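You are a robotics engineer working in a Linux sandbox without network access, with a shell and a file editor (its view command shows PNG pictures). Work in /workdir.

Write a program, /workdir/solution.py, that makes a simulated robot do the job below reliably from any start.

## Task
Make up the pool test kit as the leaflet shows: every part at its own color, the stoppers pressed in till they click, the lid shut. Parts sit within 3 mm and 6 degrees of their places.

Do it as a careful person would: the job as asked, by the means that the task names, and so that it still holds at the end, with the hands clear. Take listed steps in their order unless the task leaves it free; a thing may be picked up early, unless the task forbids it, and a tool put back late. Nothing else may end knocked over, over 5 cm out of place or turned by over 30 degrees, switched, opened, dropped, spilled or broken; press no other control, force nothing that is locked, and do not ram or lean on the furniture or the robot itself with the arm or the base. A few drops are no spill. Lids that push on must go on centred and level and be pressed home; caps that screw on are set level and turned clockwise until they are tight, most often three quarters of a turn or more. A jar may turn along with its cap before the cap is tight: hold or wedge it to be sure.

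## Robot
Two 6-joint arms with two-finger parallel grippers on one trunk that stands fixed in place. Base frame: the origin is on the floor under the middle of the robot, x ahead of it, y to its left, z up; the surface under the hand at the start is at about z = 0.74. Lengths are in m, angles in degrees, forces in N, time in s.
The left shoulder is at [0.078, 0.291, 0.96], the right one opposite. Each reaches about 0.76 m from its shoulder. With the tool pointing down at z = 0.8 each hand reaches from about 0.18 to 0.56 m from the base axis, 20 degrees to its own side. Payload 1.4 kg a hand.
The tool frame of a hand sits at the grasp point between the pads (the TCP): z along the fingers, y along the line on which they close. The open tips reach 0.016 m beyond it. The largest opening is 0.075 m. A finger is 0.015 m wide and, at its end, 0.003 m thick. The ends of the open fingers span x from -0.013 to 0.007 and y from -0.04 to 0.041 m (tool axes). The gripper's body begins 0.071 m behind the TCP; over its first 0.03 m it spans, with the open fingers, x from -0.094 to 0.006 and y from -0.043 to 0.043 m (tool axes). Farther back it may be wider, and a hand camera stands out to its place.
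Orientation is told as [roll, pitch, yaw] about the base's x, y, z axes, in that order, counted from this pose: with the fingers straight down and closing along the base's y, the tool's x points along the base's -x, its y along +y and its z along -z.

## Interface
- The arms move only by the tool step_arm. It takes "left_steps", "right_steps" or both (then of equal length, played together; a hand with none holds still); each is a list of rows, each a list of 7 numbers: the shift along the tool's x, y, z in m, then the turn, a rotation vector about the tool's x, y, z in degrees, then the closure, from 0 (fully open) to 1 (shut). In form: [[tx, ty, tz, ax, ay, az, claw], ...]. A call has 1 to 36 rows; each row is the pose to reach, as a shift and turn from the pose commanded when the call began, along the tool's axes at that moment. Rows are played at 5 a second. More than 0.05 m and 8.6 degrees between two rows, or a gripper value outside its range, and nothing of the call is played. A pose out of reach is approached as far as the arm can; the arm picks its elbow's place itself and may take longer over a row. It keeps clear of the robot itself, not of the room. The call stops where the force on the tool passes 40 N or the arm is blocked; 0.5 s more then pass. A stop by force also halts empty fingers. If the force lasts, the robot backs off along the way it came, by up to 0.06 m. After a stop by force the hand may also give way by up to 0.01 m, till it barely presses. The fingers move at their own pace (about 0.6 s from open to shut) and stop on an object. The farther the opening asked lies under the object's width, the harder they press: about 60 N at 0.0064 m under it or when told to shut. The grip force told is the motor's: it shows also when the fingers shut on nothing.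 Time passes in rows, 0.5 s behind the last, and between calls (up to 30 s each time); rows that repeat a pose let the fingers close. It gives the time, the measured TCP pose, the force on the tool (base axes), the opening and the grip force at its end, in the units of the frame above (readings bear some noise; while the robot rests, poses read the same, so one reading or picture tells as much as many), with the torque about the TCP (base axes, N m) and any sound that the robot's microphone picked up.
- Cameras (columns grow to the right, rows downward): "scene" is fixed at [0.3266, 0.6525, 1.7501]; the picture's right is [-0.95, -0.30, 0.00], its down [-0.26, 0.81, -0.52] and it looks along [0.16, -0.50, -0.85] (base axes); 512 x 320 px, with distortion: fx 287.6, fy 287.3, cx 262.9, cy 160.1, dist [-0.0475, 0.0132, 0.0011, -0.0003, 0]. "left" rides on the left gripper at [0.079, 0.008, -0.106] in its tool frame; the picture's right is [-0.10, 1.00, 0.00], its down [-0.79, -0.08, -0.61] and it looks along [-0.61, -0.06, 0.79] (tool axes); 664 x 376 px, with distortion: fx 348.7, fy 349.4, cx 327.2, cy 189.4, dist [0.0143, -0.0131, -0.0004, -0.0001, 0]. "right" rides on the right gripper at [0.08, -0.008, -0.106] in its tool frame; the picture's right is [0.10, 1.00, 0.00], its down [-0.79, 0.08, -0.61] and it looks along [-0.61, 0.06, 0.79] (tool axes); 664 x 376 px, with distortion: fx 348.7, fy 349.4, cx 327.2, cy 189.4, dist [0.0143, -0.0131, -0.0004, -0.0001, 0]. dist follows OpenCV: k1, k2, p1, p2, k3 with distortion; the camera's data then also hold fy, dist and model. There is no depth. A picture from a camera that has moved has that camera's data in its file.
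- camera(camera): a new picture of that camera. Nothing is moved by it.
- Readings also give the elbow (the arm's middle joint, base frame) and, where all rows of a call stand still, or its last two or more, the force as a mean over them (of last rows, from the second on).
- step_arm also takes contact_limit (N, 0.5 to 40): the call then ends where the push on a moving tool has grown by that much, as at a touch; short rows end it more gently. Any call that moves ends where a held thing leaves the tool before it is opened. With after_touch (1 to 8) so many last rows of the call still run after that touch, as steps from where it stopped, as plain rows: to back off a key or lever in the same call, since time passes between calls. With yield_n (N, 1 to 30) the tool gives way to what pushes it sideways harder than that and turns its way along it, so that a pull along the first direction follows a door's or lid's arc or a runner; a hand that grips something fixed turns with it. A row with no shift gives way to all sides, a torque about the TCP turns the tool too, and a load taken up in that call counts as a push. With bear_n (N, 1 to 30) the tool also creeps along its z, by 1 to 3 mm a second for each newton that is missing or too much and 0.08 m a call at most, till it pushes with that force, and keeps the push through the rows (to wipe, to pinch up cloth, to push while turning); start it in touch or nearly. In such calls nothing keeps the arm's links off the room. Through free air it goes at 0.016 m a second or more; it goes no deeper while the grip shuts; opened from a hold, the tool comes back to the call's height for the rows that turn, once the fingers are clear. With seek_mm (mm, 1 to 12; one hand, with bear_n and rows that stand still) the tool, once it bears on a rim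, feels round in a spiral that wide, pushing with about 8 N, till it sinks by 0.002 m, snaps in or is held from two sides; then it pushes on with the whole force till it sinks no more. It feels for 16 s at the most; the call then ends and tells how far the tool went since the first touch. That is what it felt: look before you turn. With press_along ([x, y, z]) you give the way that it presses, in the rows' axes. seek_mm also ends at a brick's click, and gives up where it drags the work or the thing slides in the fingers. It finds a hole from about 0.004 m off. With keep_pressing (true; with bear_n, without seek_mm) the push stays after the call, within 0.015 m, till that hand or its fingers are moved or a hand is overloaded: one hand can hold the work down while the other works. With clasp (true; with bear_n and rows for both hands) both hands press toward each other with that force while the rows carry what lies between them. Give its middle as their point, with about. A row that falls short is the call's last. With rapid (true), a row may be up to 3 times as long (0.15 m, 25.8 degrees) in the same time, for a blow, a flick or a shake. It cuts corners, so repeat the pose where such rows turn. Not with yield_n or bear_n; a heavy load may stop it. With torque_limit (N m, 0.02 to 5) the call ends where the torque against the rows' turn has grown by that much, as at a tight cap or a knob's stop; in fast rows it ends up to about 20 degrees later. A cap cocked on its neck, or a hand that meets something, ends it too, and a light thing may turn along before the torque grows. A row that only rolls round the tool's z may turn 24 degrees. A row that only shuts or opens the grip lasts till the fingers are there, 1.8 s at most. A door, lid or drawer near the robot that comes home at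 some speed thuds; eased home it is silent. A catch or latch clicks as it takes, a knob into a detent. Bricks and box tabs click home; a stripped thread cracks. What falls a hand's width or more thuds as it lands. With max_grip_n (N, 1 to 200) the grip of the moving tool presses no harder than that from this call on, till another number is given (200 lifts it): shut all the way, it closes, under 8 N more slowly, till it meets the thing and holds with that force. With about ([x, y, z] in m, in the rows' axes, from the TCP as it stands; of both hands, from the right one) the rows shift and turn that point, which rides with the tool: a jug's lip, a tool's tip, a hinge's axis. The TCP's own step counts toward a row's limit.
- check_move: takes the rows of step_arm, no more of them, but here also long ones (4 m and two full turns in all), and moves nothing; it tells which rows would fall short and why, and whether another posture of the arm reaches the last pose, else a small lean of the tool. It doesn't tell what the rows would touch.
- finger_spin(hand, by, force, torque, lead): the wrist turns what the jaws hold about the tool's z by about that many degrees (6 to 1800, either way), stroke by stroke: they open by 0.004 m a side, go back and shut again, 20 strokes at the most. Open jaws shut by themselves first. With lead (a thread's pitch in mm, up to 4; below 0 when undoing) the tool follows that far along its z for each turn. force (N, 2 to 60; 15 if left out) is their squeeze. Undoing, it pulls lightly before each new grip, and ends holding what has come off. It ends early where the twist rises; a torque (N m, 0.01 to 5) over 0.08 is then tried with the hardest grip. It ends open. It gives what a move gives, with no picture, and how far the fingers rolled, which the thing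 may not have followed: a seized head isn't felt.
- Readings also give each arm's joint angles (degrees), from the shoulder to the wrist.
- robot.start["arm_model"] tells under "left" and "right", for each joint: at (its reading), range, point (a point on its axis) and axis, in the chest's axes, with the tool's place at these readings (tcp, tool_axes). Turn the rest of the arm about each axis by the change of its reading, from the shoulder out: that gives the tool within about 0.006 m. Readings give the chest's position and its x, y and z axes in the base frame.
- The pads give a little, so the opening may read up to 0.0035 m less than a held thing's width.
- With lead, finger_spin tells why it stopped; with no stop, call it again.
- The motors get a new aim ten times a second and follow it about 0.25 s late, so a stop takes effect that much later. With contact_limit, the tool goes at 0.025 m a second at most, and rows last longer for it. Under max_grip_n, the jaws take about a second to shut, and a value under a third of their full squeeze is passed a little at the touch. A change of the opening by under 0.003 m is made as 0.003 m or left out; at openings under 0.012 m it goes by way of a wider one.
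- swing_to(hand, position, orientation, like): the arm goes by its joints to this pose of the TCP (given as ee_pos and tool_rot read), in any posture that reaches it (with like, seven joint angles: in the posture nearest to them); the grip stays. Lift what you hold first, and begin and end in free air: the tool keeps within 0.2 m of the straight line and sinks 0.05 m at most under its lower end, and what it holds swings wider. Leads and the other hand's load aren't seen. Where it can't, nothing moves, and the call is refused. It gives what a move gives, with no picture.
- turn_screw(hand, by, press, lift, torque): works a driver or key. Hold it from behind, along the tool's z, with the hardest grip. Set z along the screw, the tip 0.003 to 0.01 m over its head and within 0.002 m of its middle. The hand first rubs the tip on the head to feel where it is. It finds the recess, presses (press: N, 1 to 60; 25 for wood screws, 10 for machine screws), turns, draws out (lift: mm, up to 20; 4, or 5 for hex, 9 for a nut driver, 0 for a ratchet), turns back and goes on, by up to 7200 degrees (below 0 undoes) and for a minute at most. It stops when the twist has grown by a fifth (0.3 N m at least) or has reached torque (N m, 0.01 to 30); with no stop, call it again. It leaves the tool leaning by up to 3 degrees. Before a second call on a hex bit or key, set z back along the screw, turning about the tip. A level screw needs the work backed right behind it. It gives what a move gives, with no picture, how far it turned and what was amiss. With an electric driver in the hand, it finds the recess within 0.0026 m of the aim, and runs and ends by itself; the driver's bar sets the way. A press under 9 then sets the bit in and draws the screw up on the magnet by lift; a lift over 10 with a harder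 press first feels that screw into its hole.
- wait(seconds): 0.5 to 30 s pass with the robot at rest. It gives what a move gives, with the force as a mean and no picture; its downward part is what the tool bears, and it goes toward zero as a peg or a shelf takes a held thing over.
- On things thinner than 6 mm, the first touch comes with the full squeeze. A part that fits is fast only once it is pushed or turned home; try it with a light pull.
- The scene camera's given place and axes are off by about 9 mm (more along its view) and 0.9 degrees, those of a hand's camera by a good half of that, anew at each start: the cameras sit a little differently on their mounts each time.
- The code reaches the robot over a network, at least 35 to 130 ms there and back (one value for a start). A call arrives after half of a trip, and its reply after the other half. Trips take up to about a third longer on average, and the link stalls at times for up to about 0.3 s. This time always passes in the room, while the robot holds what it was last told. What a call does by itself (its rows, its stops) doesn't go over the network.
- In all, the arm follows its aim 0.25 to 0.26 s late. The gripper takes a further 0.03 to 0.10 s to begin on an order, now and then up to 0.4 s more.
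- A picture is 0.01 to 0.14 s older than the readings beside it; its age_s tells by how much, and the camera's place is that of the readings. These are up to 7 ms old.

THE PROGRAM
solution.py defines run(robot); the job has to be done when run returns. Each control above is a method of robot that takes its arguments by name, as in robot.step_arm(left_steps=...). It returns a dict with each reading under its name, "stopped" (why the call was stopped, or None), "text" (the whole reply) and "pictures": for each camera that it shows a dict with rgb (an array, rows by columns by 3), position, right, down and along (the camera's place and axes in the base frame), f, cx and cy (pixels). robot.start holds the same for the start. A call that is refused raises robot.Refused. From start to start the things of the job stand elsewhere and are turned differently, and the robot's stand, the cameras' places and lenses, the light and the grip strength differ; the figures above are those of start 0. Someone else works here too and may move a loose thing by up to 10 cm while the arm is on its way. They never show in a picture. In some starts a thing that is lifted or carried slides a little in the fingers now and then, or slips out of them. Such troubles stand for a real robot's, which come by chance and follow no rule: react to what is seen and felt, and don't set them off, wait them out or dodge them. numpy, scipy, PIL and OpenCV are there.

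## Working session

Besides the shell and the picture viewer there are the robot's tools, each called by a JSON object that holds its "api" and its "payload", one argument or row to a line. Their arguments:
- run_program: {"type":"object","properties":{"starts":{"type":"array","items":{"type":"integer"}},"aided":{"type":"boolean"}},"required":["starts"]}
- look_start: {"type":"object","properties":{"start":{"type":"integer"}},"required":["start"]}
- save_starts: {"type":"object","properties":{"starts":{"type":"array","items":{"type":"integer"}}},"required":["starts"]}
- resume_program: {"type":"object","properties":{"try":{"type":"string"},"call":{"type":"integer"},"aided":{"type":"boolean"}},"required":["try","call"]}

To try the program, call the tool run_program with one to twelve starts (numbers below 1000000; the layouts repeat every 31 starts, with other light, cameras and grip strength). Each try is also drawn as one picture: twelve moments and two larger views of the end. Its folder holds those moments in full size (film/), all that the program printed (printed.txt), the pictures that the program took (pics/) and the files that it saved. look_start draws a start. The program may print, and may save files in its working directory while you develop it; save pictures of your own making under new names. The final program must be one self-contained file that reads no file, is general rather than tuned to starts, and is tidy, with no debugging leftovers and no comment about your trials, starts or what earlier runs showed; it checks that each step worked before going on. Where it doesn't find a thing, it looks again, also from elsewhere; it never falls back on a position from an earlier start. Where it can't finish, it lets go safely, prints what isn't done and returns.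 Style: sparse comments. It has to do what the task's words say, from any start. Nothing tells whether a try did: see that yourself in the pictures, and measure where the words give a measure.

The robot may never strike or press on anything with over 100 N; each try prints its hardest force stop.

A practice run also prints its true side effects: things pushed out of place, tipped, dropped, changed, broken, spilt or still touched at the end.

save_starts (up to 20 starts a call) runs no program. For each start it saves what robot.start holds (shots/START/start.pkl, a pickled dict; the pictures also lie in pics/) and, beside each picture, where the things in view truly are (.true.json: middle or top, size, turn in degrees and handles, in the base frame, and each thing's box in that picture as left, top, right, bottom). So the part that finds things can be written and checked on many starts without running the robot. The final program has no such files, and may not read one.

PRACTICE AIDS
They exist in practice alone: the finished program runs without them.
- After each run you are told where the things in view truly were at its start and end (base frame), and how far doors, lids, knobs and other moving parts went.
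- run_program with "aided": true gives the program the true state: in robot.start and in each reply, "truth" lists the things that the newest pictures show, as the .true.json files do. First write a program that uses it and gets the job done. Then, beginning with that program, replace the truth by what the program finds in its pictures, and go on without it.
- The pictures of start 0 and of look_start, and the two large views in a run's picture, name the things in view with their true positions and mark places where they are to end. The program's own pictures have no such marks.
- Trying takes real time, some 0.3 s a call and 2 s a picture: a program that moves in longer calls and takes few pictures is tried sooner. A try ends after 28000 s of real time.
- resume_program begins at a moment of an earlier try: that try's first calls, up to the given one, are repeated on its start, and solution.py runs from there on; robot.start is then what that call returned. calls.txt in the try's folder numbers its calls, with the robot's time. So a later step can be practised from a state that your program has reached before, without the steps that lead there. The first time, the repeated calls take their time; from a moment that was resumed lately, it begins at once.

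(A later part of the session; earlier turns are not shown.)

```bash
cd /workdir && cat src/a_base.py src/d_parts.py
```

```text
"""Makes up the pool test kit in the leaflet's order and shuts its lid.

Both arms first calibrate themselves on the case's colour rings. Each part is then found
with the hand cameras, measured in the fingers, felt into its place and checked there.
Lengths are in metres unless marked mm; the world frame is level, with the table at TABLE.
"""
import contextlib
import copy
import functools
import itertools

import cv2
import numpy as np
from scipy.optimize import least_squares
from scipy.spatial.transform import Rotation

MM = 0.001
TABLE = 0.74
UP = np.array([0.0, 0.0, 1.0])
rad = np.radians


class Trouble(Exception):
    """A step did not work out and may be tried again."""


class Stuck(Exception):
    """The job cannot go on."""


# ---------------------------------------------------------------- poses

def pose(rotation=np.eye(3), position=(0, 0, 0)):
    matrix = np.zeros(np.broadcast_shapes(np.shape(rotation)[:-2], np.shape(position)[:-1]) + (4, 4))
    matrix[..., :3, :3], matrix[..., :3, 3], matrix[..., 3, 3] = rotation, position, 1
    return matrix


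def turn(vector):
    return cv2.Rodrigues(np.array(vector, float))[0]


def step(six):
    return pose(turn(six[3:]), six[:3])


def six_of(matrix):
    return np.r_[matrix[:3, 3], Rotation.from_matrix(matrix[:3, :3]).as_rotvec()]


def shift(x=0.0, y=0.0, z=0.0):
    return pose(position=(x, y, z))


def standing(x, y, yaw=0.0, z=TABLE):
    return pose(turn([0, 0, yaw]), (x, y, z))


def inv(matrix):
    return np.linalg.inv(matrix)


def apply(matrix, points):
    return points @ np.swapaxes(matrix[..., :3, :3], -1, -2) + (
        matrix[:3, 3] if matrix.ndim == 2 else matrix[..., None, :3, 3])


def unit(vectors):
    return vectors / (np.linalg.norm(vectors, axis=-1, keepdims=True) + 1e-12)


def yaw_of(matrix):
    return np.arctan2(matrix[1, 0], matrix[0, 0])


def lean_of(matrix):
    return np.arccos(np.clip(matrix[2, 2], -1, 1))


def covariance(spread):
    """A spread is a covariance of shift and turn, or just its six sigmas."""
    return np.diag(np.square(spread)) if np.ndim(spread) == 1 else spread


def spread_at(spread, frame):
    """The covariance, in the axes of `frame`, of a thing that rides with the origin, which has this spread."""
    moves = np.array([six_of(inv(frame) @ step(d) @ frame) for d in np.eye(6) * 1e-5]) * 1e5
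    return moves.T @ covariance(spread) @ moves


def sigmas(shifts_mm, turns_deg):
    return np.r_[np.broadcast_to(shifts_mm, 3) * MM, rad(np.broadcast_to(turns_deg, 3))]


def tool_axes(yaw, tilt, roll=0.0):
    """Fingers pointing down, then tilted forward, with the camera behind them."""
    angles = np.stack(np.broadcast_arrays(yaw, np.negative(tilt), roll), -1)
    return Rotation.from_euler('ZYX', angles).as_matrix() * [-1, 1, -1]


# ---------------------------------------------------------------- solids

FAR = 0.03


def solid(frame, low, high, rounded=False):
    """A box between two corners in `frame`, or the upright cylinder within it."""
    low, high = np.array(low, float), np.array(high, float)
    half = (high - low) / 2
    return frame @ shift(*(low + high) / 2), half, min(half[:2]) if rounded else 0.0


def clearance(points, radii, solids):
    """The least gap (FAR at most) between each set of spheres and the solids."""
    flat = points.reshape(-1, 3).astype(np.float32)
    radii = np.broadcast_to(radii, points.shape[:-1]).ravel()
    gaps = np.full(len(flat), FAR)
    columns, reach = np.ascontiguousarray(flat.T), FAR + radii.max(initial=0)
    for frame, half, rounding in solids:
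        extent = abs(frame[:3, :3]) @ half + reach
        near = np.flatnonzero(abs(columns[2] - frame[2, 3]) < extent[2])
        for axis in (1, 0):
            near = near[abs(columns[axis, near] - frame[axis, 3]) < extent[axis]]
        if len(near):
            x, y, z = (abs((flat[near] - frame[:3, 3]) @ frame[:3, :3]) - half + [rounding, rounding, 0]).T
            side = np.hypot(np.maximum(x, 0), np.maximum(y, 0)) + np.minimum(np.maximum(x, y), 0) - rounding
            distance = np.hypot(np.maximum(side, 0), np.maximum(z, 0)) + np.minimum(np.maximum(side, z), 0)
            gaps[near] = np.minimum(gaps[near], distance - radii[near])
    return gaps.reshape(points.shape[:-1]).min(-1)


def unhidden(eyes, points, solids):
    """Which points no solid hides from the eyes."""
    shown = np.ones(np.broadcast_shapes(eyes.shape, points.shape)[:-1], bool)
    for frame, half, rounding in solids:
        start = (eyes - frame[:3, 3]) @ frame[:3, :3]
        way = (points - eyes) @ frame[:3, :3] + 1e-9
        bound = np.sign(way) * (half - [0.1 * rounding, 0.1 * rounding, 0])
        enter, leave = ((-bound - start) / way).max(-1), ((bound - start) / way).min(-1)
        shown &= (enter > leave) | (leave < 0) | (enter > 0.99)
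    return shown


# ---------------------------------------------------------------- arm kinematics

UPPER_ARM, FOREARM, FOREARM_RISE, WRIST, HAND, HAND_OFFSET = 0.264, 0.245, 0.06, 0.074, 0.1663, 0.044
JOINT_LOW = rad([-140, -88, -88, -88, -88, -118])
JOINT_HIGH = rad([140, 118, 85, 88, 88, 118])


def shoulder(side):
    return np.array([0.06, 0.3 * side, 0.96])


def forward(side, joints):
    """Tool poses, and the places of the shoulder, the elbow, the two wrist joints and the wrist's motor."""
    q = np.asarray(joints)[..., None]
    s, c = np.sin(q[..., 0, :]), np.cos(q[..., 0, :])
    out, across = np.concatenate([c, s, 0 * c], -1), np.concatenate([-s, c, 0 * c], -1)
    a2 = q[..., 1, :]
    a3 = a2 + q[..., 2, :]
    a4 = a3 + q[..., 3, :]

    def ahead(angle):
        return np.cos(angle) * out - np.sin(angle) * UP

    def above(angle):
        return np.sin(angle) * out + np.cos(angle) * UP

    root = shoulder(side) + 0.02 * out
    elbow = root + UPPER_ARM * above(a2)
    bend = elbow + FOREARM * ahead(a3) + FOREARM_RISE * above(a3)
    wrist = bend + WRIST * ahead(a4)
    s5, c5, s6, c6 = np.sin(q[..., 4, :]), np.cos(q[..., 4, :]), np.sin(q[..., 5, :]), np.cos(q[..., 5, :])
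    z = c5 * ahead(a4) + s5 * across
    level = c5 * across - s5 * ahead(a4)
    x, y = s6 * level - c6 * above(a4), c6 * level + s6 * above(a4)
    tool = np.zeros(q.shape[:-2] + (4, 4))
    tool[..., :3, :] = np.stack([x, y, z, wrist + HAND * z + HAND_OFFSET * x], -1)
    tool[..., 3, 3] = 1
    return tool, np.stack([root, elbow, bend, wrist, wrist + 0.066 * above(a4)], -2)


def inverse(side, tool):
    """Joint angles for tool poses; NaN where there are none."""
    x, y, z = tool[..., :3, 0], tool[..., :3, 1], tool[..., :3, 2]
    w = tool[..., :3, 3] - HAND * z - HAND_OFFSET * x - shoulder(side)
    q1 = np.arctan2(w[..., 1], w[..., 0])
    s, c = np.sin(q1), np.cos(q1)
    pitch = np.arctan2(-z[..., 2], z[..., 0] * c + z[..., 1] * s)
    q5 = np.arcsin(np.clip(z[..., 1] * c - z[..., 0] * s, -1, 1))
    r = np.hypot(w[..., 0], w[..., 1]) - 0.02 - WRIST * np.cos(pitch)
    v = w[..., 2] + WRIST * np.sin(pitch)
    span = np.hypot(r, v)
    cosine = (UPPER_ARM ** 2 + span ** 2 - FOREARM ** 2 - FOREARM_RISE ** 2) / (2 * UPPER_ARM * span)
    q2 = np.arctan2(r, v) - np.arccos(np.where(abs(cosine) < 0.995, cosine, np.nan))
    a3 = np.arctan2(UPPER_ARM * np.cos(q2) - v, r - UPPER_ARM * np.sin(q2)) + np.arctan2(FOREARM_RISE, FOREARM)
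    above = np.stack([np.sin(pitch) * c, np.sin(pitch) * s, np.cos(pitch)], -1)
    q6 = np.arctan2((y * above).sum(-1), -(x * above).sum(-1))
    return np.stack([q1, q2, a3 - q2, pitch - a3, q5, q6], -1)


def joint_margin(joints):
    return np.nan_to_num(np.minimum(joints - JOINT_LOW, JOINT_HIGH - joints), nan=-1.0).min(-1)


def gravity_torques(side, joints):
    tool, places = forward(side, joints)
    root, elbow, bend, wrist, _ = np.moveaxis(places, -2, 0)
    centres = [(1.47, (root + elbow) / 2), (0.98, (elbow + bend) / 2), (0.47, wrist),
               (1.0, wrist + 0.06 * tool[..., :3, 2])]
    across = np.cross(UP, unit(root - shoulder(side)))
    axes = [across, across, across, np.cross(unit(wrist - bend), across)]
    torques = np.zeros(np.shape(joints))
    for k, (axis, place) in enumerate(zip(axes, (root, elbow, bend, wrist))):
        moment = sum(mass * (centre - place) for mass, centre in centres[k:])
        torques[..., k + 1] = (np.cross(moment, -9.81 * UP) * axis).sum(-1)
    return torques


# ---------------------------------------------------------------- the hand's shape

# Cuts through a finger, in mm: height along the tool's z, far edge in x, thickness.
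FINGER = np.array([[15.5, -6, 2.5], [0, -19, 5], [-11, -27, 7], [-30, -40, 15], [-48, -56, 23],
                   [-55, -94, 24], [-62, -94, 24]]) * MM
FINGER_FRONT = 5.5 * MM
WIDEST = 0.075


def finger_cut(z):
    return np.interp(-z, -FINGER[:, 0], FINGER[:, 1]), np.interp(-z, -FINGER[:, 0], FINGER[:, 2])


def hand_pieces(gap):
    """The fingers and their rails as convex point sets in the tool frame."""
    pieces = []
    for sign in (1, -1):
        cuts = [[(x, sign * (gap / 2 + y), z) for x in (far, FINGER_FRONT) for y in (0, thick)]
                for z, far, thick in FINGER]
        pieces += [np.array(a + b) for a, b in zip(cuts[:-2], cuts[1:])]
    half = max(0.05, gap / 2 + 0.025)
    return pieces + [np.array(list(itertools.product((-0.094, 0.007), (-half, half), (-0.061, -0.085))))]


@functools.lru_cache(64)
def hand_spheres(gap):
    """The whole hand as rows of x, y, z and radius in the tool frame."""
    spheres = []
    for z in np.array([15, 9, 2, -6, -14, -23, -33, -44, -55]) * MM:
        far, thick = finger_cut(z)
        radius = thick / 2
        count = int((FINGER_FRONT - far) / max(1.4 * radius, 0.005)) + 1
        for x in np.linspace(far + radius, FINGER_FRONT - radius, count):
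            spheres += [(x, sign * (gap / 2 + radius), z, radius) for sign in (1, -1)]
    half = max(0.046, gap / 2 + 0.025) - 0.012
    spheres += [(x, y, -0.073, 0.013) for x in np.linspace(-0.083, -0.005, 5) for y in np.linspace(-half, half, 6)]
    spheres += [(-HAND_OFFSET, 0, z, 0.031) for z in (-0.1, -0.125, -0.15)]
    spheres += [(x, 0, -0.113, 0.007) for x in np.linspace(0, 0.065, 6)]
    return np.array(spheres + [(-0.084, 0, -0.095, 0.018), (0.086, 0, -0.114, 0.02)])


# ---------------------------------------------------------------- the parts

# Each paint's log red and log blue over green, and its usual log brightness, with the plate as white.
PAINTS = {
    'black': (0.04, -0.03, 3.85), 'blue': (-0.43, 0.55, 5.0), 'brown': (0.4, -0.38, 4.6),
    'green': (-0.72, -0.53, 4.9), 'orange': (0.64, -0.85, 5.25), 'pink': (0.56, 0.19, 5.25),
    'purple': (0.39, 0.66, 4.95), 'red': (1.05, -0.1, 5.15), 'yellow': (0.19, -1.25, 5.25),
    'teal': (-0.79, -0.02, 4.9), 'grey': (0.04, -0.04, 4.75), 'white': (0.03, -0.04, 5.25),
    'tab': (-0.25, 0.4, 4.8), 'clear': (-0.01, -0.03, 5.25),
    'glaring red': (0.42, 0.0, 5.6), 'glaring yellow': (0.05, -0.4, 5.8)}


def likeness(logs, paint):
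    paint = np.asarray(paint, np.float32)
    u, v = logs[..., 0] - logs[..., 1], logs[..., 2] - logs[..., 1]
    depth = np.hypot(paint[..., 0], paint[..., 1])
    share = np.clip((u * paint[..., 0] + v * paint[..., 1]) / depth ** 2, 0.6, 1.12)
    tint = ((u - share * paint[..., 0]) ** 2 + (v - share * paint[..., 1]) ** 2) / (0.06 + 0.06 * depth) ** 2
    brightest = np.maximum(np.maximum(logs[..., 0], logs[..., 1]), logs[..., 2])
    light = np.maximum(abs(brightest - paint[..., 2]) - 0.4 - np.minimum(depth, 0.7) / 2, 0) / 0.2
    return np.exp(-0.5 * (tint + light ** 2))


def edge_rating(inside, outside, contrast, paints):
    telling = np.clip(np.hypot(paints[..., 0], paints[..., 1]) / 0.4, 0.2, 0.9)
    return likeness(inside, paints) * (1 - telling * likeness(outside, paints)) * contrast / (contrast + 0.15)


def paint_edge(logs, centres, paints):
    """Rates steps at which an edge's own paint gives way to anything else."""
    contrast = np.linalg.norm(logs[:, centres + 3] - logs[:, centres - 3], axis=2)
    return edge_rating(logs[:, centres - 6], logs[:, centres + 6], contrast, paints[:, None])


class Part:
    """A loose part; its frame lies in the middle of its underside, z up."""

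    round, stands, clicks, snug = True, True, False, False
    foot, squeeze, weight, most_lean = 0.0, 60, 0.1, rad(4.5)
    skews, glares, slips = (), (False,), ()
    # How far above its seat it may be let go, and the cost of that.
    drops = ((0.0, 0), (0.011, 2.5))

    def __init__(self, name):
        self.name, self.pose = name, None
        self.lost, self.sought, self.sunk, self.placed = True, False, False, False
        self.host = self.seat = None
        self.faint = 0.08 * (name in ('white', 'tube', 'black', 'block', 'stirrer'))

    def stances(self, spacing=10):
        """The ways it can rest on the table."""
        yaws = rad(np.arange(0, 360, spacing))
        upright = [standing(0, 0, yaw, self.foot) for yaw in ([0] if self.round else yaws)]
        lying = [standing(0, 0, yaw, self.half[1]) @ pose(turn([roll, 0, 0])) @ shift(z=-self.height / 2)
                 for yaw in yaws for roll in rad([90] if self.round else [90, -90])]
        return upright, lying


class Turned(Part):
    """A round part made of sections: bottom, top, bottom radius and top radius in mm, and paint."""

    def __init__(self, name, sections, holds, weight=0.1, squeeze=60):
        super().__init__(name)
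        self.weight, self.squeeze = weight, squeeze
        self.holds = [(0, (0, 0, height * MM), width * MM, cost) for height, width, cost in holds]
        self.sections = [(*np.array(section[:4]) * MM, section[4]) for section in sections]
        self.height = self.sections[-1][1]
        self.half = np.full(2, max(section[2] for section in self.sections))
        painted = [s for s in self.sections if s[4] not in (None, 'clear') and s[1] - s[0] > 0.005]
        self.probes = [(0.6 * (s[2] + s[3]) / 2 * np.array([x, y, 0]) + (s[0] + s[1]) / 2 * UP, s[4])
                       for s in painted for x, y in ((1, 0), (0, 1), (-1, 0), (0, -1))]

    def solids(self, frame):
        return [solid(frame, (-r0, -r0, z0), (r0, r0, z1), True) for z0, z1, r0, _, _ in self.sections]

    def spheres(self):
        return np.array([(0, 0, z, r0) for z0, z1, r0, _, _ in self.sections
                         for z in np.arange(max(z0, r0), min(z1, self.height - 0.6 * r0), 0.6 * r0)]
                        + [(0, 0, self.height / 2, self.half[0])])

    def outline(self, eye, spacing, glare):
        outline, distance, bearing = Outline(), np.hypot(*eye[:2]) + 1e-6, np.arctan2(eye[1], eye[0])

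        def ring(angles):
            return np.c_[np.cos(bearing + angles), np.sin(bearing + angles), 0 * angles]

        for k, (z0, z1, r0, r1, paint) in enumerate(self.sections):
            if paint is None:
                continue
            slope = (r1 - r0) / (z1 - z0)
            limit = np.arccos(np.clip((r0 + slope * (eye[2] - z0)) / distance, -1, 1))
            if 0.3 < limit < 2.8:
                for out in ring(np.array([limit, -limit])):
< truncated lines 355-441 >
...0.036, 0.05) for y in (-0.0125, 0.0125)]

    def outline(self, eye, spacing, glare):
        outline = Outline()
        for (x, paint), y in itertools.product(((29, 'yellow'), (-29, 'red')), (1, -1)):
            side, top = y * eye[1] > self.half[1], eye[2] > self.height
            if side:
                rectangle(outline, (x, 14 * y, 73), (27, 0, 0), (0, 0, 7), paint, spacing,
                          (0, 1, 3, 2)[:4 - (top and not glare)])
            if top:
                rectangle(outline, (x, 12 * y, 80), (27, 0, 0), (0, 2 * y, 0), 'glaring ' * glare + paint, spacing,
                          (0, 1, 3, 2)[:4 - side])
        return outline.array()


class Rack(Part):
    """The stand, known by the stirrer and the slides that are still in it."""

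    round, height, half = False, 0.025, np.array([0.076, 0.021])

    def __init__(self, parts):
        super().__init__('rack')
        self.members = {parts[name]: shift(x, 0, parts[name].foot)
                        for name, x in (('stirrer', 0.05), ('red slide', 0), ('yellow slide', -0.05))}

    @property
    def probes(self):
        return [(apply(place, point), paint) for part, place in self.members.items() for point, paint in part.probes]

    solids = Slide.solids

    def outline(self, eye, spacing, glare):
        rows = np.concatenate([part.outline(eye - place[:3, 3], spacing, glare) + np.outer([1, 0, 0, 0], place[:3, 3])
                               for part, place in self.members.items()])
        return rows[rows[:, 0, 2] > self.height + 0.002]


def bottle(name):
    return Turned(name, [(0, 5.2, 13, 13, None), (5.2, 49, 13.2, 13.2, name), (49, 58.3, 13, 10.4, None),
                         (58.3, 71, 10.4, 10.4, name), (71, 83, 10.4, 8.45, name), (83, 85, 8.45, 7.2, name)],
                  [(42, 26, 0), (66, 21, 2.5)], 0.4, 40)


def large_bottle(name):
    if name == 'white':
        body = [(0, 1, 17, 18, name), (1, 64, 18, 18, name), (64, 67, 18, 16, name), (67, 70.7, 16, 12.8, None)]
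    else:
        body = [(0, 7, 18, 18, None), (7, 61.4, 18, 18, name), (61.4, 70.7, 18, 12.8, None)]
    return Turned(name, body + [(70.7, 83, 12.8, 12.8, name), (83, 94, 12.8, 10.9, name), (94, 96, 10.9, 9.3, name)],
                  [(49, 36, 0), (78, 26, 2.5)], 1.05, 40)


def stopper(paint):
    radius = 12.9 if paint == 'teal' else 12
    part = Turned(f'{paint} stopper', [(0, 7.5, radius - 4, radius - 4, paint), (7.5, 20.8, radius, radius, paint),
                                       (20.8, 22, radius, radius - 1.2, paint)], [(20, 2 * radius, 0), (23, 2 * radius, 0.8)])
    part.clicks, part.snug, part.drops, part.most_lean = True, True, ((0.0, 0),), rad(12)
    return part


def make_parts():
    """All parts, in the leaflet's order."""
    stirrer = Turned('stirrer', [(0, 65, 3.8, 3.8, 'grey'), (65, 70, 3.8, 6.8, 'grey'), (70, 91, 6.8, 6.8, 'grey')], [(82, 14, 0)])
    stirrer.foot, stirrer.stands, stirrer.snug = 0.006, False, True
    stirrer.drops, stirrer.most_lean = ((0.0, 0),), rad(2.4)
    tube = Turned('tube', [(0, 51.5, 12.5, 12.5, 'clear'), (51.5, 65.3, 12.6, 12.6, 'teal'), (65.3, 75, 12.5, 12.5, 'clear'),
                           (75, 76, 12.3, 12.3, 'white')], [(64, 25, 0)], squeeze=40)
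    parts = [*map(bottle, ('yellow', 'black', 'orange', 'red')), *map(large_bottle, ('white', 'brown')),
             *map(bottle, ('purple', 'blue', 'green', 'pink')), stirrer, tube, stopper('teal'), Block(),
             Slide('yellow'), Slide('red'), stopper('yellow'), stopper('red')]
    parts = {part.name: part for part in parts}
    for name, part in parts.items():
        well = {'stirrer': 'grey', 'tube': 'teal'}.get(name, name)
        if well in WELLS:
            part.seat, part.depth = shift(*well_centre(well, FLOOR)), PLATE - FLOOR
    block = parts['block']
    block.seat, block.depth = standing(*POCKET, rad(-90), FLOOR), POCKET_TOP - FLOOR
    for name, host, x, z in (('teal stopper', 'tube', 0, 68), ('yellow slide', 'block', 14.5, 8),
                             ('red slide', 'block', -14.5, 8), ('yellow stopper', 'block', 40, 72),
                             ('red stopper', 'block', -40, 72)):
        part = parts[name]
        part.host, part.seat, part.depth = parts[host], shift(x * MM, 0, z * MM), parts[host].height - z * MM
        part.depth -= 0.0015 * part.clicks
    return parts


def visible_outline(part, frame, picture, solids, spacing=0.002, glare=False):
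    outline = part.outline(apply(inv(frame), picture.eye), spacing, glare)
    return outline[unhidden(picture.eye, apply(frame, outline[:, 0]), solids)]


def fit_part(picture, part, prior, spread, solids=(), ladders=WIDE_AND_NARROW, hidden=None):
    slack = np.hypot(0.3, 0.2 * MM * picture.focal[0] / np.linalg.norm(picture.eye - prior[:3, 3]))
    return best_fit(Fit(picture, prior, spread, lambda frame: visible_outline(part, frame, picture, solids, glare=glare),
                        paint_edge, hidden, reaches, slack) for reaches in ladders for glare in part.glares)


def fit_along(picture, part, prior, spread, solids, hidden=None):
    """Stripes also fit when they are shifted along themselves, so other places are tried. Gives the fit and the slip."""
    best, chosen = fit_part(picture, part, prior, spread, solids, hidden=hidden), np.eye(4)
    least = 1.4 * best.hits * best.share + 5
    for slip in part.slips if best.share < 0.72 else ():
        fit = fit_part(picture, part, prior @ slip, spread, solids, hidden=hidden)
        if fit.share > 0.55 and fit.hits * fit.share > least:
            best, chosen, least = fit, slip, fit.hits * fit.share
    return best, chosen


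def view_quality(picture, part, frame, solids):
    points = apply(frame, np.array([point for point, _ in part.probes]))
    shown = picture.shows(picture.project(points))
    if not shown.any():
        return 0.0
    shown &= unhidden(picture.eye, points, solids)
    return shown.mean() ** 2 * min(0.3 / np.linalg.norm(picture.eye - points[0]), 1.2) ** 2


def edge_scores(picture, part, frame, moves, solids):
    """How well the part's edges show for each of these small moves, and how much this picture counts."""
    outline = visible_outline(part, frame, picture, solids, 0.005)
    points = apply(frame, outline[:, 0])
    pixels = picture.project(points)
    out = picture.project(points + 1e-3 * outline[:, 2] @ frame[:3, :3].T) - pixels
    normals = unit((picture.project(points + 1e-3 * outline[:, 1] @ frame[:3, :3].T) - pixels)[:, ::-1] * [-1, 1])
    usable = picture.shows(pixels)
    if usable.sum() < 6:
        return np.zeros(len(moves)), 0.0
    distance = np.linalg.norm(picture.eye - frame[:3, 3])
    reach = np.clip(0.002 * picture.focal[0] / distance, 1.5, 5)
    across = (normals * np.sign((normals * out).sum(1, keepdims=True)) * reach)[usable]
    pixels = picture.project(points[usable] + moves[:, None])
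    inside, outside = (log_colour(picture.colours(pixels + sign * across)) for sign in (-1, 1))
    rating = edge_rating(inside, outside, np.linalg.norm(outside - inside, axis=-1), outline[usable, 3])
    return rating.mean(1), usable.mean() ** 2 * min(0.3 / distance, 1.5) ** 2


def edge_grain(picture):
    """At each pixel the edge's doubled direction, as long as the edge is strong for its surroundings."""
    gy, gx = np.gradient(cv2.GaussianBlur(log_colour(picture.rgb), (0, 0), 0.8), axis=(0, 1))
    strength = np.sqrt((gx * gx + gy * gy).sum(2, keepdims=True)) + 1e-6
    grain = cv2.GaussianBlur(np.dstack([(gx * gx - gy * gy).sum(2), 2 * (gx * gy).sum(2)]) / strength, (0, 0), 1.2)
    return grain / (cv2.GaussianBlur(strength, (0, 0), 10)[..., None] + 0.008)


class Search:
    """Finds parts in a stretch of the table from several pictures."""

    CELL = 0.004

    def __init__(self, pictures, low, high, screens):
        self.pictures, self.screens = pictures, screens
        self.xs, self.ys = (np.arange(a, b, self.CELL) for a, b in zip(low, high))
        self.levels, self.votes = {}, {}

    def cells(self, height):
        return np.stack(np.broadcast_arrays(self.xs[:, None], self.ys, TABLE + height), -1)

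    def level(self, height):
        """For each picture: the cells at this height that it shows, their colours and their weights."""
        if height not in self.levels:
            cells = self.cells(height).reshape(-1, 3)
            self.levels[height] = []
            for picture in self.pictures:
                pixels = picture.project(cells)
                shown = np.flatnonzero(picture.shows(pixels))
                shown = shown[unhidden(picture.eye, cells[shown], self.screens)]
                weight = np.minimum(0.3 / np.linalg.norm(cells[shown] - picture.eye, axis=1), 1) ** 2
                self.levels[height].append((shown.astype(np.int32), picture.colours(pixels[shown]).astype(np.float16),
                                            weight.astype(np.float16)))
        return self.levels[height]

    def vote(self, paint, height):
        key = paint, 0.013 * round(height / 0.013)
        if key not in self.votes:
            total, weights = np.zeros((2, len(self.xs) * len(self.ys)), np.float32)
            for shown, colours, weight in self.level(key[1]):
                total[shown] += weight * likeness(log_colour(colours), PAINTS[paint])
                weights[shown] += weight
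            self.votes[key] = (total / (weights + 0.15)).reshape(len(self.xs), -1)
        return self.votes[key]

    def paint_votes(self, part, stance):
        total = 0
        for point, paint in part.probes:
            x, y, z = apply(stance, point)
            votes = self.vote(paint, z)
            total = total + cv2.warpAffine(votes, np.array([[1, 0, -y / self.CELL], [0, 1, -x / self.CELL]]),
                                           votes.shape[::-1])
        return total / len(part.probes)

    def shape_votes(self, part):
        """How well the flanks and rims of an upright round part stand out from the clutter, at each cell."""
        flanks = [(z, np.interp(z, (z0, z1), (r0, r1))) for z0, z1, r0, r1, paint in part.sections if paint
                  for z in np.arange(z0 + 0.005, z1, 0.012)]
        rims = [(0, part.sections[0][2]), part.sections[-3][::2][:2], (part.height, -part.sections[-1][3])]
        total, weights = np.zeros((2, len(self.xs) * len(self.ys)), np.float32)
        for picture, (shown, _, weight) in zip(self.pictures, self.level(0.039)):
            cells, grain = self.cells(0.0).reshape(-1, 3)[shown], edge_grain(picture)
            nearer = unit((picture.eye - cells) * [1, 1, 0])
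            x, y = unit(picture.project(cells + part.height * UP) - picture.project(cells)).T

            def upright(edges, way):
                ratings = [sample(grain, picture.project(cells + z * UP + radius * way)) for z, radius in edges]
                return np.clip((np.array(ratings) * np.c_[y * y - x * x, -2 * x * y]).sum(-1), -0.6, 0.6).mean(0)

            if len(shown):
                sides = np.minimum(*(upright(flanks, np.cross(sign * UP, nearer)) for sign in (1, -1)))
                total[shown] += weight * (sides - 0.5 * upright(rims, nearer) + 0.1)
                weights[shown] += weight
        return np.maximum(total / (weights + 0.15), 0).reshape(len(self.xs), -1)

    def guesses(self, part, stances, count, taken, by_shape):
        maps = np.array([self.paint_votes(part, stance) for stance in stances])
        if by_shape:
            maps = np.sqrt(maps) * self.shape_votes(part)
        best, which = np.max(maps, 0), np.argmax(maps, 0)
        best = best - 0.7 * cv2.GaussianBlur(best, (0, 0), 0.03 / self.CELL)
        best[clearance(self.cells(0.02)[..., None, :], 0.0, taken) < 0.004] = 0
        for _ in range(count):
            i, j = np.unravel_index(best.argmax(), best.shape)
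            if best[i, j] > 0.05:
                yield shift(self.xs[i], self.ys[j], TABLE) @ stances[which[i, j]]
            cv2.circle(best, (int(j), int(i)), 5, 0, -1)

    def settle(self, part, frame, turning):
        """Moves a guess to where the part's edges show best; gives the score and the pose."""
        middle = apply(frame, part.height / 2 * UP)
        pictures = sorted(self.pictures, key=lambda picture: -view_quality(picture, part, frame, self.screens))[:6]
        for span, swing in ((0.006, 0), (0.003, 5)):
            moves = np.array([(x, y, 0) for x in np.linspace(-span, span, 5) for y in np.linspace(-span, span, 5)])
            results = []
            for angle in rad([0, swing, -swing] if swing and turning else [0]):
                turned = shift(*middle) @ standing(0, 0, angle, 0) @ shift(*-middle) @ frame
                scores, weights = zip(*(edge_scores(p, part, turned, moves, self.screens) for p in pictures))
                scores = np.dot(weights, scores) / (sum(weights) + 0.1)
                results.append((scores.max(), shift(*moves[scores.argmax()]) @ turned))
            score, frame = max(results, key=lambda result: result[0])
        return score, frame

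    def confirm(self, part, frame):
        """The share of the part's edges that the best pictures show, and the pose that they agree on."""
        qualities = np.array([view_quality(picture, part, frame, self.screens) for picture in self.pictures])
        total, information, pull = 0, np.diag(np.r_[[0.01] * 3, [0.1] * 3] ** -2), np.zeros(6)
        for k in np.argsort(-qualities)[:4]:
            if qualities[k] > 0:
                fit = fit_part(self.pictures[k], part, frame, np.r_[[0.004] * 3, [0.03] * 3], self.screens, [(10, 5, 2.5)])
                total += qualities[k] * fit.share
                weight = fit.share ** 2 * inv(inv(fit.information) + covariance(sigmas(3, 1.1)))
                information, pull = information + weight, pull + weight @ six_of(inv(frame) @ fit.pose)
        moved = frame @ step(np.linalg.solve(information, pull)) @ inv(frame)
        middle = apply(frame, part.height / 2 * UP)
        change = standing(*apply(moved, middle)[:2], yaw_of(moved), 0) @ shift(*-middle[:2])
        return total / (np.sort(qualities)[-4:].sum() + 0.05), change @ frame

    def find(self, part, taken, lying=False):
        """The likeliest poses of the part outside the taken solids, each with its share of edges found."""
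        by_shape = part.name == 'white' and not lying
        count = 5 if by_shape else 30 if part.name in ('white', 'stirrer') else 8
        guesses = self.guesses(part, part.stances()[lying], count, taken, by_shape)
        settled = sorted((self.settle(part, guess, lying or not part.round) for guess in guesses), key=lambda r: -r[0])
        results = []
        for score, frame in settled:
            if score > 0.4 * settled[0][0] and len(results) < 5 and all(
                    np.linalg.norm(frame[:3, 3] - other[:3, 3]) > 0.012 for _, other in results):
                results.append(self.confirm(part, frame))
        return sorted(results, key=lambda result: -result[0])
```

```bash
cd /workdir && cat src/k_job.py src/l_run.py
```

```text
# ---------------------------------------------------------------- the job

# Where to dab a part down, in mm along and across the fingers' plane, until it finds its way in.
DABS = [(0, 0), (0, 0), (-1.7, 0), (1.7, 0), (0, 1.5), (0, -1.5), (-2.5, 1.7), (2.5, -1.7), (2.5, 1.7), (-2.5, -1.7), (-4, 0), (4, 0)]
MOST_FAILURES = 5


def centred(part, grip, held):
    """The part's pose in the tool once the fingers have shut on it."""
    return step(six_of(unspun(part, held, inv(grip.tool)) @ grip.tool) * [1, 0, 1, 0, 1, 0]) @ inv(grip.tool)


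def shifted(tool, shifts):
    return [shift(*offset) @ tool for offset in shifts]


def clicked(arm):
    return 'snap' in arm.sounds or 'click' in arm.sounds


class Job(Gauge):
    def __init__(self, robot):
        super().__init__(robot)
        self.grips = {part: grips_for(part, part.holds) for part in self.parts.values()}
        self.part, self.width, self.lid_holder, self.lid_way = None, None, None, []

    def find_case_again(self):
        arm = self.carrier or self.arms[0]
        self.back_off(arm)
        self.park(self.other(arm))
        joints, _ = self.views(arm, apply(self.case, PLATE * UP), 0.3, 0.45)
        for goal in [arm.joints, *joints[:6]]:
            self.move(arm, goal)
            fit = find_case(self.look(arm))
            if fit:
                self.set_case(fit.pose)
                return
        raise Stuck('the case was not found again')

    def back_off(self, arm):
        """Leaves by the way that the hand came."""
        way, arm.way_out = [tool for tool in arm.way_out if tool[2, 3] > arm.tool()[2, 3] + 0.004], []
        if way:
            arm.glide(way)

    def still_held(self):
        return self.carrier.gap > 0.0015 and -0.0055 < self.carrier.gap - self.width < 0.004

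    def check_held(self):
        if not self.still_held():
            raise Trouble('the part is not in the fingers')

    # ---- taking

    def fetch(self, part):
        grips = self.grips[part]
        options = self.pick_reaches(part, grips)
        choice, _, _ = self.first_hop(part, grips, costs_of(options))
        arm, grip, reach = self.arms[choice // len(grips)], grips[choice % len(grips)], options[choice]
        debug(part.name, arm.name, 'tilt', np.degrees(np.arccos(-grip.tool[2, 2])), grip.width, 'lid', reach.lid_lowered, 'open', reach.opening)
        if reach.lid_lowered:
            self.park(arm)
            self.lower_lid(self.other(arm), LID_ANGLES[:LOWERED_STEPS])
        else:
            self.park(self.other(arm))
        arm.claw = 1 - reach.opening / WIDEST
        self.move(arm, arm.joints_for(shift(*reach.empty[-1]) @ reach.tool))
        tool = self.reach_for(arm, part, reach)
        self.held = centred(part, grip, inv(arm.tool()) @ tool @ inv(grip.tool))
        self.gripped = self.held, spread_at(FRESH, self.held)
        arm.set_gap(0, max_grip_n=part.squeeze)
        debug(' gap', arm.gap * 1e3, arm.grip, arm.force)
        self.carrier, self.width = arm, grip.width
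        if not self.still_held():
            self.carrier = None
            arm.shunned.append(tool)
            arm.set_gap(reach.opening)
            raise Trouble('the fingers missed it')
        self.rack.members.pop(part, None)
        body, part.sunk = part.spheres(), False
        arm.load, arm.weight = np.c_[apply(self.held, body[:, :3]), body[:, 3]], part.weight
        arm.way_out = shifted(tool, reach.laden)
        self.back_off(arm)

    def reach_for(self, arm, part, reach):
        """Brings the open fingers round the part by sight; gives the tool's pose for the grip."""
        screens = self.things(part, part.host) + wall_solids(self.case) + self.screens() + self.socket(part) * part.sunk
        sure, part.sought = part.sought or part.sunk, False
        seen, fit = self.sight(arm.look(), part, part.pose, screens)
        if fit.share + part.faint < 0.45 or fit.hits < 10:
            if not sure:
                part.lost = True
                raise Trouble('it was not where it had been')
            seen = part.pose
        change = six_of(inv(part.pose) @ seen)
        if np.linalg.norm(change[:3]) > 0.012 or np.linalg.norm(change[3:]) > rad(12):
            self.note(part, seen)
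            raise Trouble('it had moved')
        tool = seen @ inv(part.pose) @ reach.tool
        part.lost, arm.way_out = True, shifted(tool, reach.empty)
        arm.glide(arm.way_out[-2::-1])
        arm.settle(tool, 0.002)
        seen, fit = self.sight(arm.look(), part, seen, screens)
        if fit.share < 0.15 and fit.tried > 12 and not sure:
            raise Trouble('it was not between the fingers')
        if fit.share > 0.55 and fit.hits > 12:
            tool = seen @ inv(part.pose) @ reach.tool
            arm.settle(tool, 0.0025)
        return tool

    # ---- placing

    def let_go(self, part, reach):
        arm = self.carrier
        arm.ease()
        part.pose, part.lost = arm.tool() @ self.held, False
        self.carrier, arm.load, arm.weight = None, np.zeros((0, 4)), 0.0
        arm.way_out = shifted(arm.tool(), reach.empty)
        arm.set_gap(reach.opening)
        self.back_off(arm)

    def approach(self, arm, reach):
        self.park(self.other(arm))
        way = shifted(reach.tool, reach.laden)
        self.move(arm, arm.joints_for(way[-1]))
        arm.way_out = way

    def deliver(self, part, watched):
        arm = self.carrier
        picture = arm.look()
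        self.check_held()
        watched |= self.measure_held(picture, part)
        if self.lid_holder:
            tool = arm.tool()
            self.move(arm, tucked(arm, rad(25) * arm.side, 0.34, max(tool[2, 3], 0.92), lean_of(tool * -1)))
            self.raise_lid()
        grips = [Grip(inv(self.held), self.width), *self.grips[part]]
        entry = np.full(len(self.arms) * len(grips), np.inf)
        entry[self.arms.index(arm) * len(grips)] = 0
        _, reach, at_seat = self.first_hop(part, grips, entry)
        self.approach(arm, reach)
        if at_seat:
            self.insert(arm, part, reach, watched)
        else:
            self.set_down(arm, part, reach)

    def set_down(self, arm, part, reach):
        goal = reach.tool @ self.held
        arm.glide(arm.way_out[-2:0:-1] + [shift(z=0.012) @ reach.tool])
        self.measure_held(arm.look(), part)
        self.check_held()
        arm.glide([shift(z=z) @ goal @ inv(self.held) for z in (0.004, -0.007)], 0.005, touching=True)
        debug(' set', arm.miss(goal @ inv(self.held)) * 1e3)
        self.let_go(part, reach)
        part.pose = shift(*(part.pose - goal)[:2, 3]) @ goal

    def aim_at(self, arm, part, goal):
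        """The tool's pose, by sight, that brings the held part to `goal`, a pose in its seat."""
        picture = arm.look()
        self.check_held()
        self.measure_held(picture, part)
        if not self.sight_case(picture, part.solids(picture.tool @ self.held) + self.things(part)):
            self.find_case_again()
            raise Trouble('the case was not where it had been')
        if self.watcher:
            self.measure_from_side(part)
            self.measure_held(picture, part)
        tool = self.sight_seat(picture, part, picture.tool @ self.held) @ goal @ inv(self.held)
        debug(' rel', six_of(inv(tool @ self.held) @ picture.tool @ self.held) * 1e3)
        return tool

    def dab(self, arm, tool, rim):
        """Sets the part down lightly at and round its mouth; gives the tool's pose with which it went in, or None."""
        across = unit(tool[:3, 1] * [1, 1, 0])
        lag = np.zeros(3)
        for a, b in DABS:
            offset = (a * np.cross(UP, across) + b * across) * MM
            aim = shift(*offset + lag) @ tool
            arm.play(arm.joints_for(np.array([shift(z=rim + z * MM) @ aim for z in (5, 5, 2, -2, -6, -10, -10)])), True)
            landed = -arm.miss(tool, self.held[:3, 3])
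            debug(' dab', (a, b), (landed - rim * UP) * 1e3, arm.force)
            self.check_held()
            if landed[2] < rim - min(0.005, 0.55 * rim):
                return aim
            lag += 0.25 * (offset - landed) * [1, 1, 0]
        return None

    def press_till_click(self, arm, tool):
        """Pushes ever harder, but not on a stopper that rides on its rim."""
        for depth in np.arange(0.02, 0.12, 0.008):
            if clicked(arm) or arm.force[2] > 28 or arm.force[2] > 11 and arm.miss(tool)[2] < -0.003:
                break
            arm.send(in_steps([arm.aim, forward(arm.side, arm.joints_for(shift(z=-depth) @ tool))[0]], 0.008))
            debug(' press', depth, arm.miss(tool) * 1e3, arm.force, arm.sounds)

    def insert(self, arm, part, reach, watched):
        goal, rim = inv(self.seat_of(part)) @ reach.tool @ self.held, part.depth - reach.drop
        arm.glide([tool for tool in arm.way_out[-2::-1] if tool[2, 3] > reach.tool[2, 3] + rim + 0.02]
                  + [shift(z=rim + 0.02) @ reach.tool])
        arm.sounds = ''
        for attempt in range(2):
            if (watched or attempt) and not self.watcher:
                self.post_watcher(arm, part, shifted(reach.tool, [(0, 0, 0), reach.laden[-1], reach.empty[-1]]))
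            arm.glide([shift(z=rim + 0.006) @ self.aim_at(arm, part, goal)], 0.007)
            tool = self.dab(arm, self.aim_at(arm, part, goal), rim)
            if tool is not None:
                arm.glide([shift(z=-0.007 * (not reach.drop)) @ tool], 0.006, touching=True)
                debug(' down', arm.miss(tool) * 1e3, arm.force)
                if part.clicks:
                    self.watcher = None
                    self.park(self.other(arm))
                    self.press_till_click(arm, tool)
                if clicked(arm) or arm.miss(tool)[2] > (-0.002 if part.clicks else -0.007):
                    break
            arm.ease()
            arm.glide([shift(z=reach.tool[2, 3] + rim + 0.02 - arm.tool()[2, 3]) @ arm.tool()])
        else:
            arm.shunned.append(reach.tool)
            raise Trouble('it did not go in')
        self.check_held()
        self.let_go(part, reach)
        part.pose, part.sunk = self.seat_of(part), True
        self.check_seated(arm, part)

    def check_seated(self, arm, part):
        for pressed in (False, True):
            offset = np.eye(4) if part.clicks and clicked(arm) else self.seating(arm, part)
            if offset is None:
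                part.lost = True
                raise Trouble('it is not seen in its place')
            if lean_of(offset) > part.most_lean or offset[2, 3] > 0.8 * part.depth + 0.002:
                part.pose = self.seat_of(part) @ offset
                raise Trouble('it sits askew')
            if pressed or (clicked(arm) if part.clicks else offset[2, 3] < 0.004):
                break
            arm = self.press_home(part, offset[2, 3])
        if part.clicks and not clicked(arm):
            part.pose = self.seat_of(part) @ offset
            raise Trouble('it did not click')
        part.placed = True

    def press_home(self, part, height):
        """Presses with the shut fingertips on the top of a part that stands this much too high."""
        grips = grips_for(part, [(yaw, (0, 0, part.height + 0.0095), 0.0, 0) for yaw in ((0,) if part.round else (0, 90, 180, 270))])
        options = [(grip.cost + reach.cost, arm, reach) for arm in self.arms for grip, reach in zip(grips, reaches(
            arm, part, part.pose, grips, self.surroundings(arm, part), self.socket(part), part.depth, False))]
        cost, arm, reach = min(options, key=lambda option: option[0])
        if not np.isfinite(cost):
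            raise Trouble('it cannot be pressed home')
        self.watcher = None
        self.park(self.other(arm))
        arm.claw = 1.0
        self.move(arm, arm.joints_for(shift(*reach.empty[-1]) @ reach.tool))
        self.sight_case(arm.look(), self.things())
        tool = arm.case_seen[0] @ inv(self.case) @ reach.tool
        over = shift(z=height + 0.008) @ tool
        arm.way_out, arm.sounds = shifted(over, reach.empty), ''
        arm.glide([arm.way_out[-2], over])
        arm.settle(over, 0.0015)
        arm.glide([shift(z=-0.015) @ tool], 0.006, touching=True)
        if part.clicks:
            self.press_till_click(arm, shift(z=0.002) @ tool)
        arm.ease()
        self.back_off(arm)
        return arm

    def recover(self):
        """Brings the hands clear after a step has failed, and notes what has become of the part."""
        arm, part = self.carrier, self.part
        if arm:
            arm.read(arm.robot.wait(seconds=1))
            if not self.still_held():
                part.pose = standing(*apply(arm.tool() @ self.held, part.height / 2 * UP)[:2])
                self.carrier, arm.load, arm.weight = None, np.zeros((0, 4)), 0.0
        for arm in self.arms:
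            self.back_off(arm)
        if self.lid_holder and not self.carrier:
            self.park(self.other(self.lid_holder))
            self.raise_lid()

    def install(self, part):
        for arm in self.arms:
            arm.shunned = []
        self.part, failures = part, 0
        for _ in range(24):
            self.watcher = None
            try:
                if self.carrier:
                    self.deliver(part, part.snug or failures > 1)
                elif part.lost:
                    self.find_again(part)
                else:
                    self.fetch(part)
            except Trouble as trouble:
                print(f'{part.name}: {trouble}.')
                failures += 1
                with contextlib.suppress(Trouble):
                    self.recover()
            if self.lid == 0:
                raise Stuck('the lid fell shut')
            if part.placed or failures > MOST_FAILURES:
                break
        if not part.placed:
            raise Stuck(f'the {part.name} could not be put in its place')

    def keep_upright(self, part):
        """Sets a part in anew if later work has made it lean."""
        offset = self.inspect(part)
        if offset is not None and lean_of(offset) > part.most_lean:
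            print(f'{part.name}: it has come to lean.')
            part.pose, part.placed = self.seat_of(part) @ offset, False
            self.install(part)

    def put_down(self, part):
        arm, grips = self.carrier, [Grip(inv(self.held), self.width)]
        places = [spot @ stance for lying in (False, True) for spot in self.free_spots(part.height / 2 + 0.035, 5)
                  for stance in part.stances(30)[lying] if lying or part.stands]
        for place in places:
            reach, = self.table_reaches(arm, part, place, grips, self.surroundings(arm, part))
            if np.isfinite(reach.cost):
                self.approach(arm, reach)
                return self.set_down(arm, part, reach)
        for spot in self.free_spots(part.height / 2 + 0.035, 5):
            tool = pose(arm.tool()[:3, :3], spot[:3, 3] + 0.15 * UP)
            body = arm.spheres()
            low = shift(z=TABLE + 0.002 - (apply(tool, body[:, :3])[:, 2] - body[:, 3]).min()) @ tool
            if np.isfinite(strain(arm.joints_for(np.array([tool, low])))).all():
                self.move(arm, arm.joints_for(tool))
                arm.glide([low], 0.01)
                return self.let_go(part, Reach(opening=self.width + 0.02, empty=[0.08 * UP]))

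    def withdraw(self):
        """Lets go of whatever the hands still hold and takes them clear."""
        steps = [lambda: self.carrier and self.put_down(self.part), lambda: self.lid_holder and self.raise_lid()]
        for action in steps + [functools.partial(call, arm) for call in (self.back_off, self.park) for arm in self.arms]:
            with contextlib.suppress(Trouble):
                action()

    # ---- the lid

    def lower_lid(self, arm, angles):
        """Pinches the tab and leads the lid through these angles, as far as the arm can."""
        path, _ = self.way_for_lid(arm, angles)
        arm.claw = 0.0
        way = [path[0] @ shift(z=-back) for back in (0, 0.03, 0.07)]
        self.move(arm, arm.joints_for(way[-1]))
        arm.way_out = way
        arm.glide(way[-2::-1])
        arm.settle(path[0], 0.002)
        arm.set_gap(0, max_grip_n=15)
        debug(' tab', arm.gap, len(path))
        if abs(arm.gap - TAB_WIDTH) > 0.006:
            arm.set_gap(WIDEST)
            self.back_off(arm)
            self.find_case_again()
            raise Trouble('the fingers missed the tab')
        self.lid_holder, self.lid_way, self.lid, arm.way_out = arm, path, angles[len(path) - 1], []
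        arm.glide(path[1:-1] + in_steps(path[-2:], 0.003), 0.012, touching=True)
        debug(' led', arm.gap, arm.miss(path[-1]) * 1e3, arm.force, extras(arm.reply))

    def release_lid(self, angle, way_out):
        arm, self.lid_holder, self.lid = self.lid_holder, None, angle
        arm.ease()
        arm.set_gap(0.066)
        debug(' released', arm.sounds)
        with contextlib.suppress(Trouble):
            arm.glide([shift(*way_out) @ arm.tool()], 0.01)
        self.park(arm)

    def raise_lid(self):
        arm = self.lid_holder
        nearest = np.argmin([np.linalg.norm(arm.miss(tool)) for tool in self.lid_way])
        arm.glide(self.lid_way[nearest::-1], 0.012, touching=True)
        debug(' raised', arm.gap, arm.miss(self.lid_way[0]) * 1e3, arm.force, extras(arm.reply))
        slipped = abs(arm.gap - TAB_WIDTH) > 0.006
        self.release_lid(LID_OPEN, -0.03 * arm.tool()[:3, 2])
        if slipped and not self.tab_shows(LID_OPEN):
            self.lid = 0.0

    def shut_lid(self):
        for _ in range(4):
            ways = [(*self.way_for_lid(arm, LID_ANGLES), arm) for arm in self.arms]
            _, _, arm = min(ways, key=lambda way: way[1] - len(way[0]))
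            try:
                self.park(self.other(arm))
                arm.sounds = ''
                self.lower_lid(arm, LID_ANGLES)
                self.release_lid(0.0, 0.06 * UP)
            except Trouble as trouble:
                print(f'lid: {trouble}.')
                self.recover()
            if self.lid == 0 and (self.tab_shows(0.0) or not self.tab_shows(LID_OPEN) and self.tab_shows(0.0)):
                return
            self.lid = LID_OPEN
        raise Stuck('the lid is not seen shut')


def run(robot):
    robot = Spy(robot)
    job = Job(robot)
    try:
        job.first_look()
        job.calibrate()
        job.find_parts()
        job.mark_work_area()
        for part in job.parts.values():
            SPY.mark(job)
            if part.name not in SKIP:
                job.install(part)
        SPY.mark(job)
        job.keep_upright(job.parts['stirrer'])
        job.shut_lid()
        print('The kit is made up and its lid is shut.')
    except (Stuck, Trouble) as problem:
        left = [part.name for part in job.parts.values() if not part.placed]
        print(f'Stopped: {problem}. Not done: {", ".join(left + ["the lid"])}.')
    finally:
        job.withdraw()
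        finish(robot, job)
```

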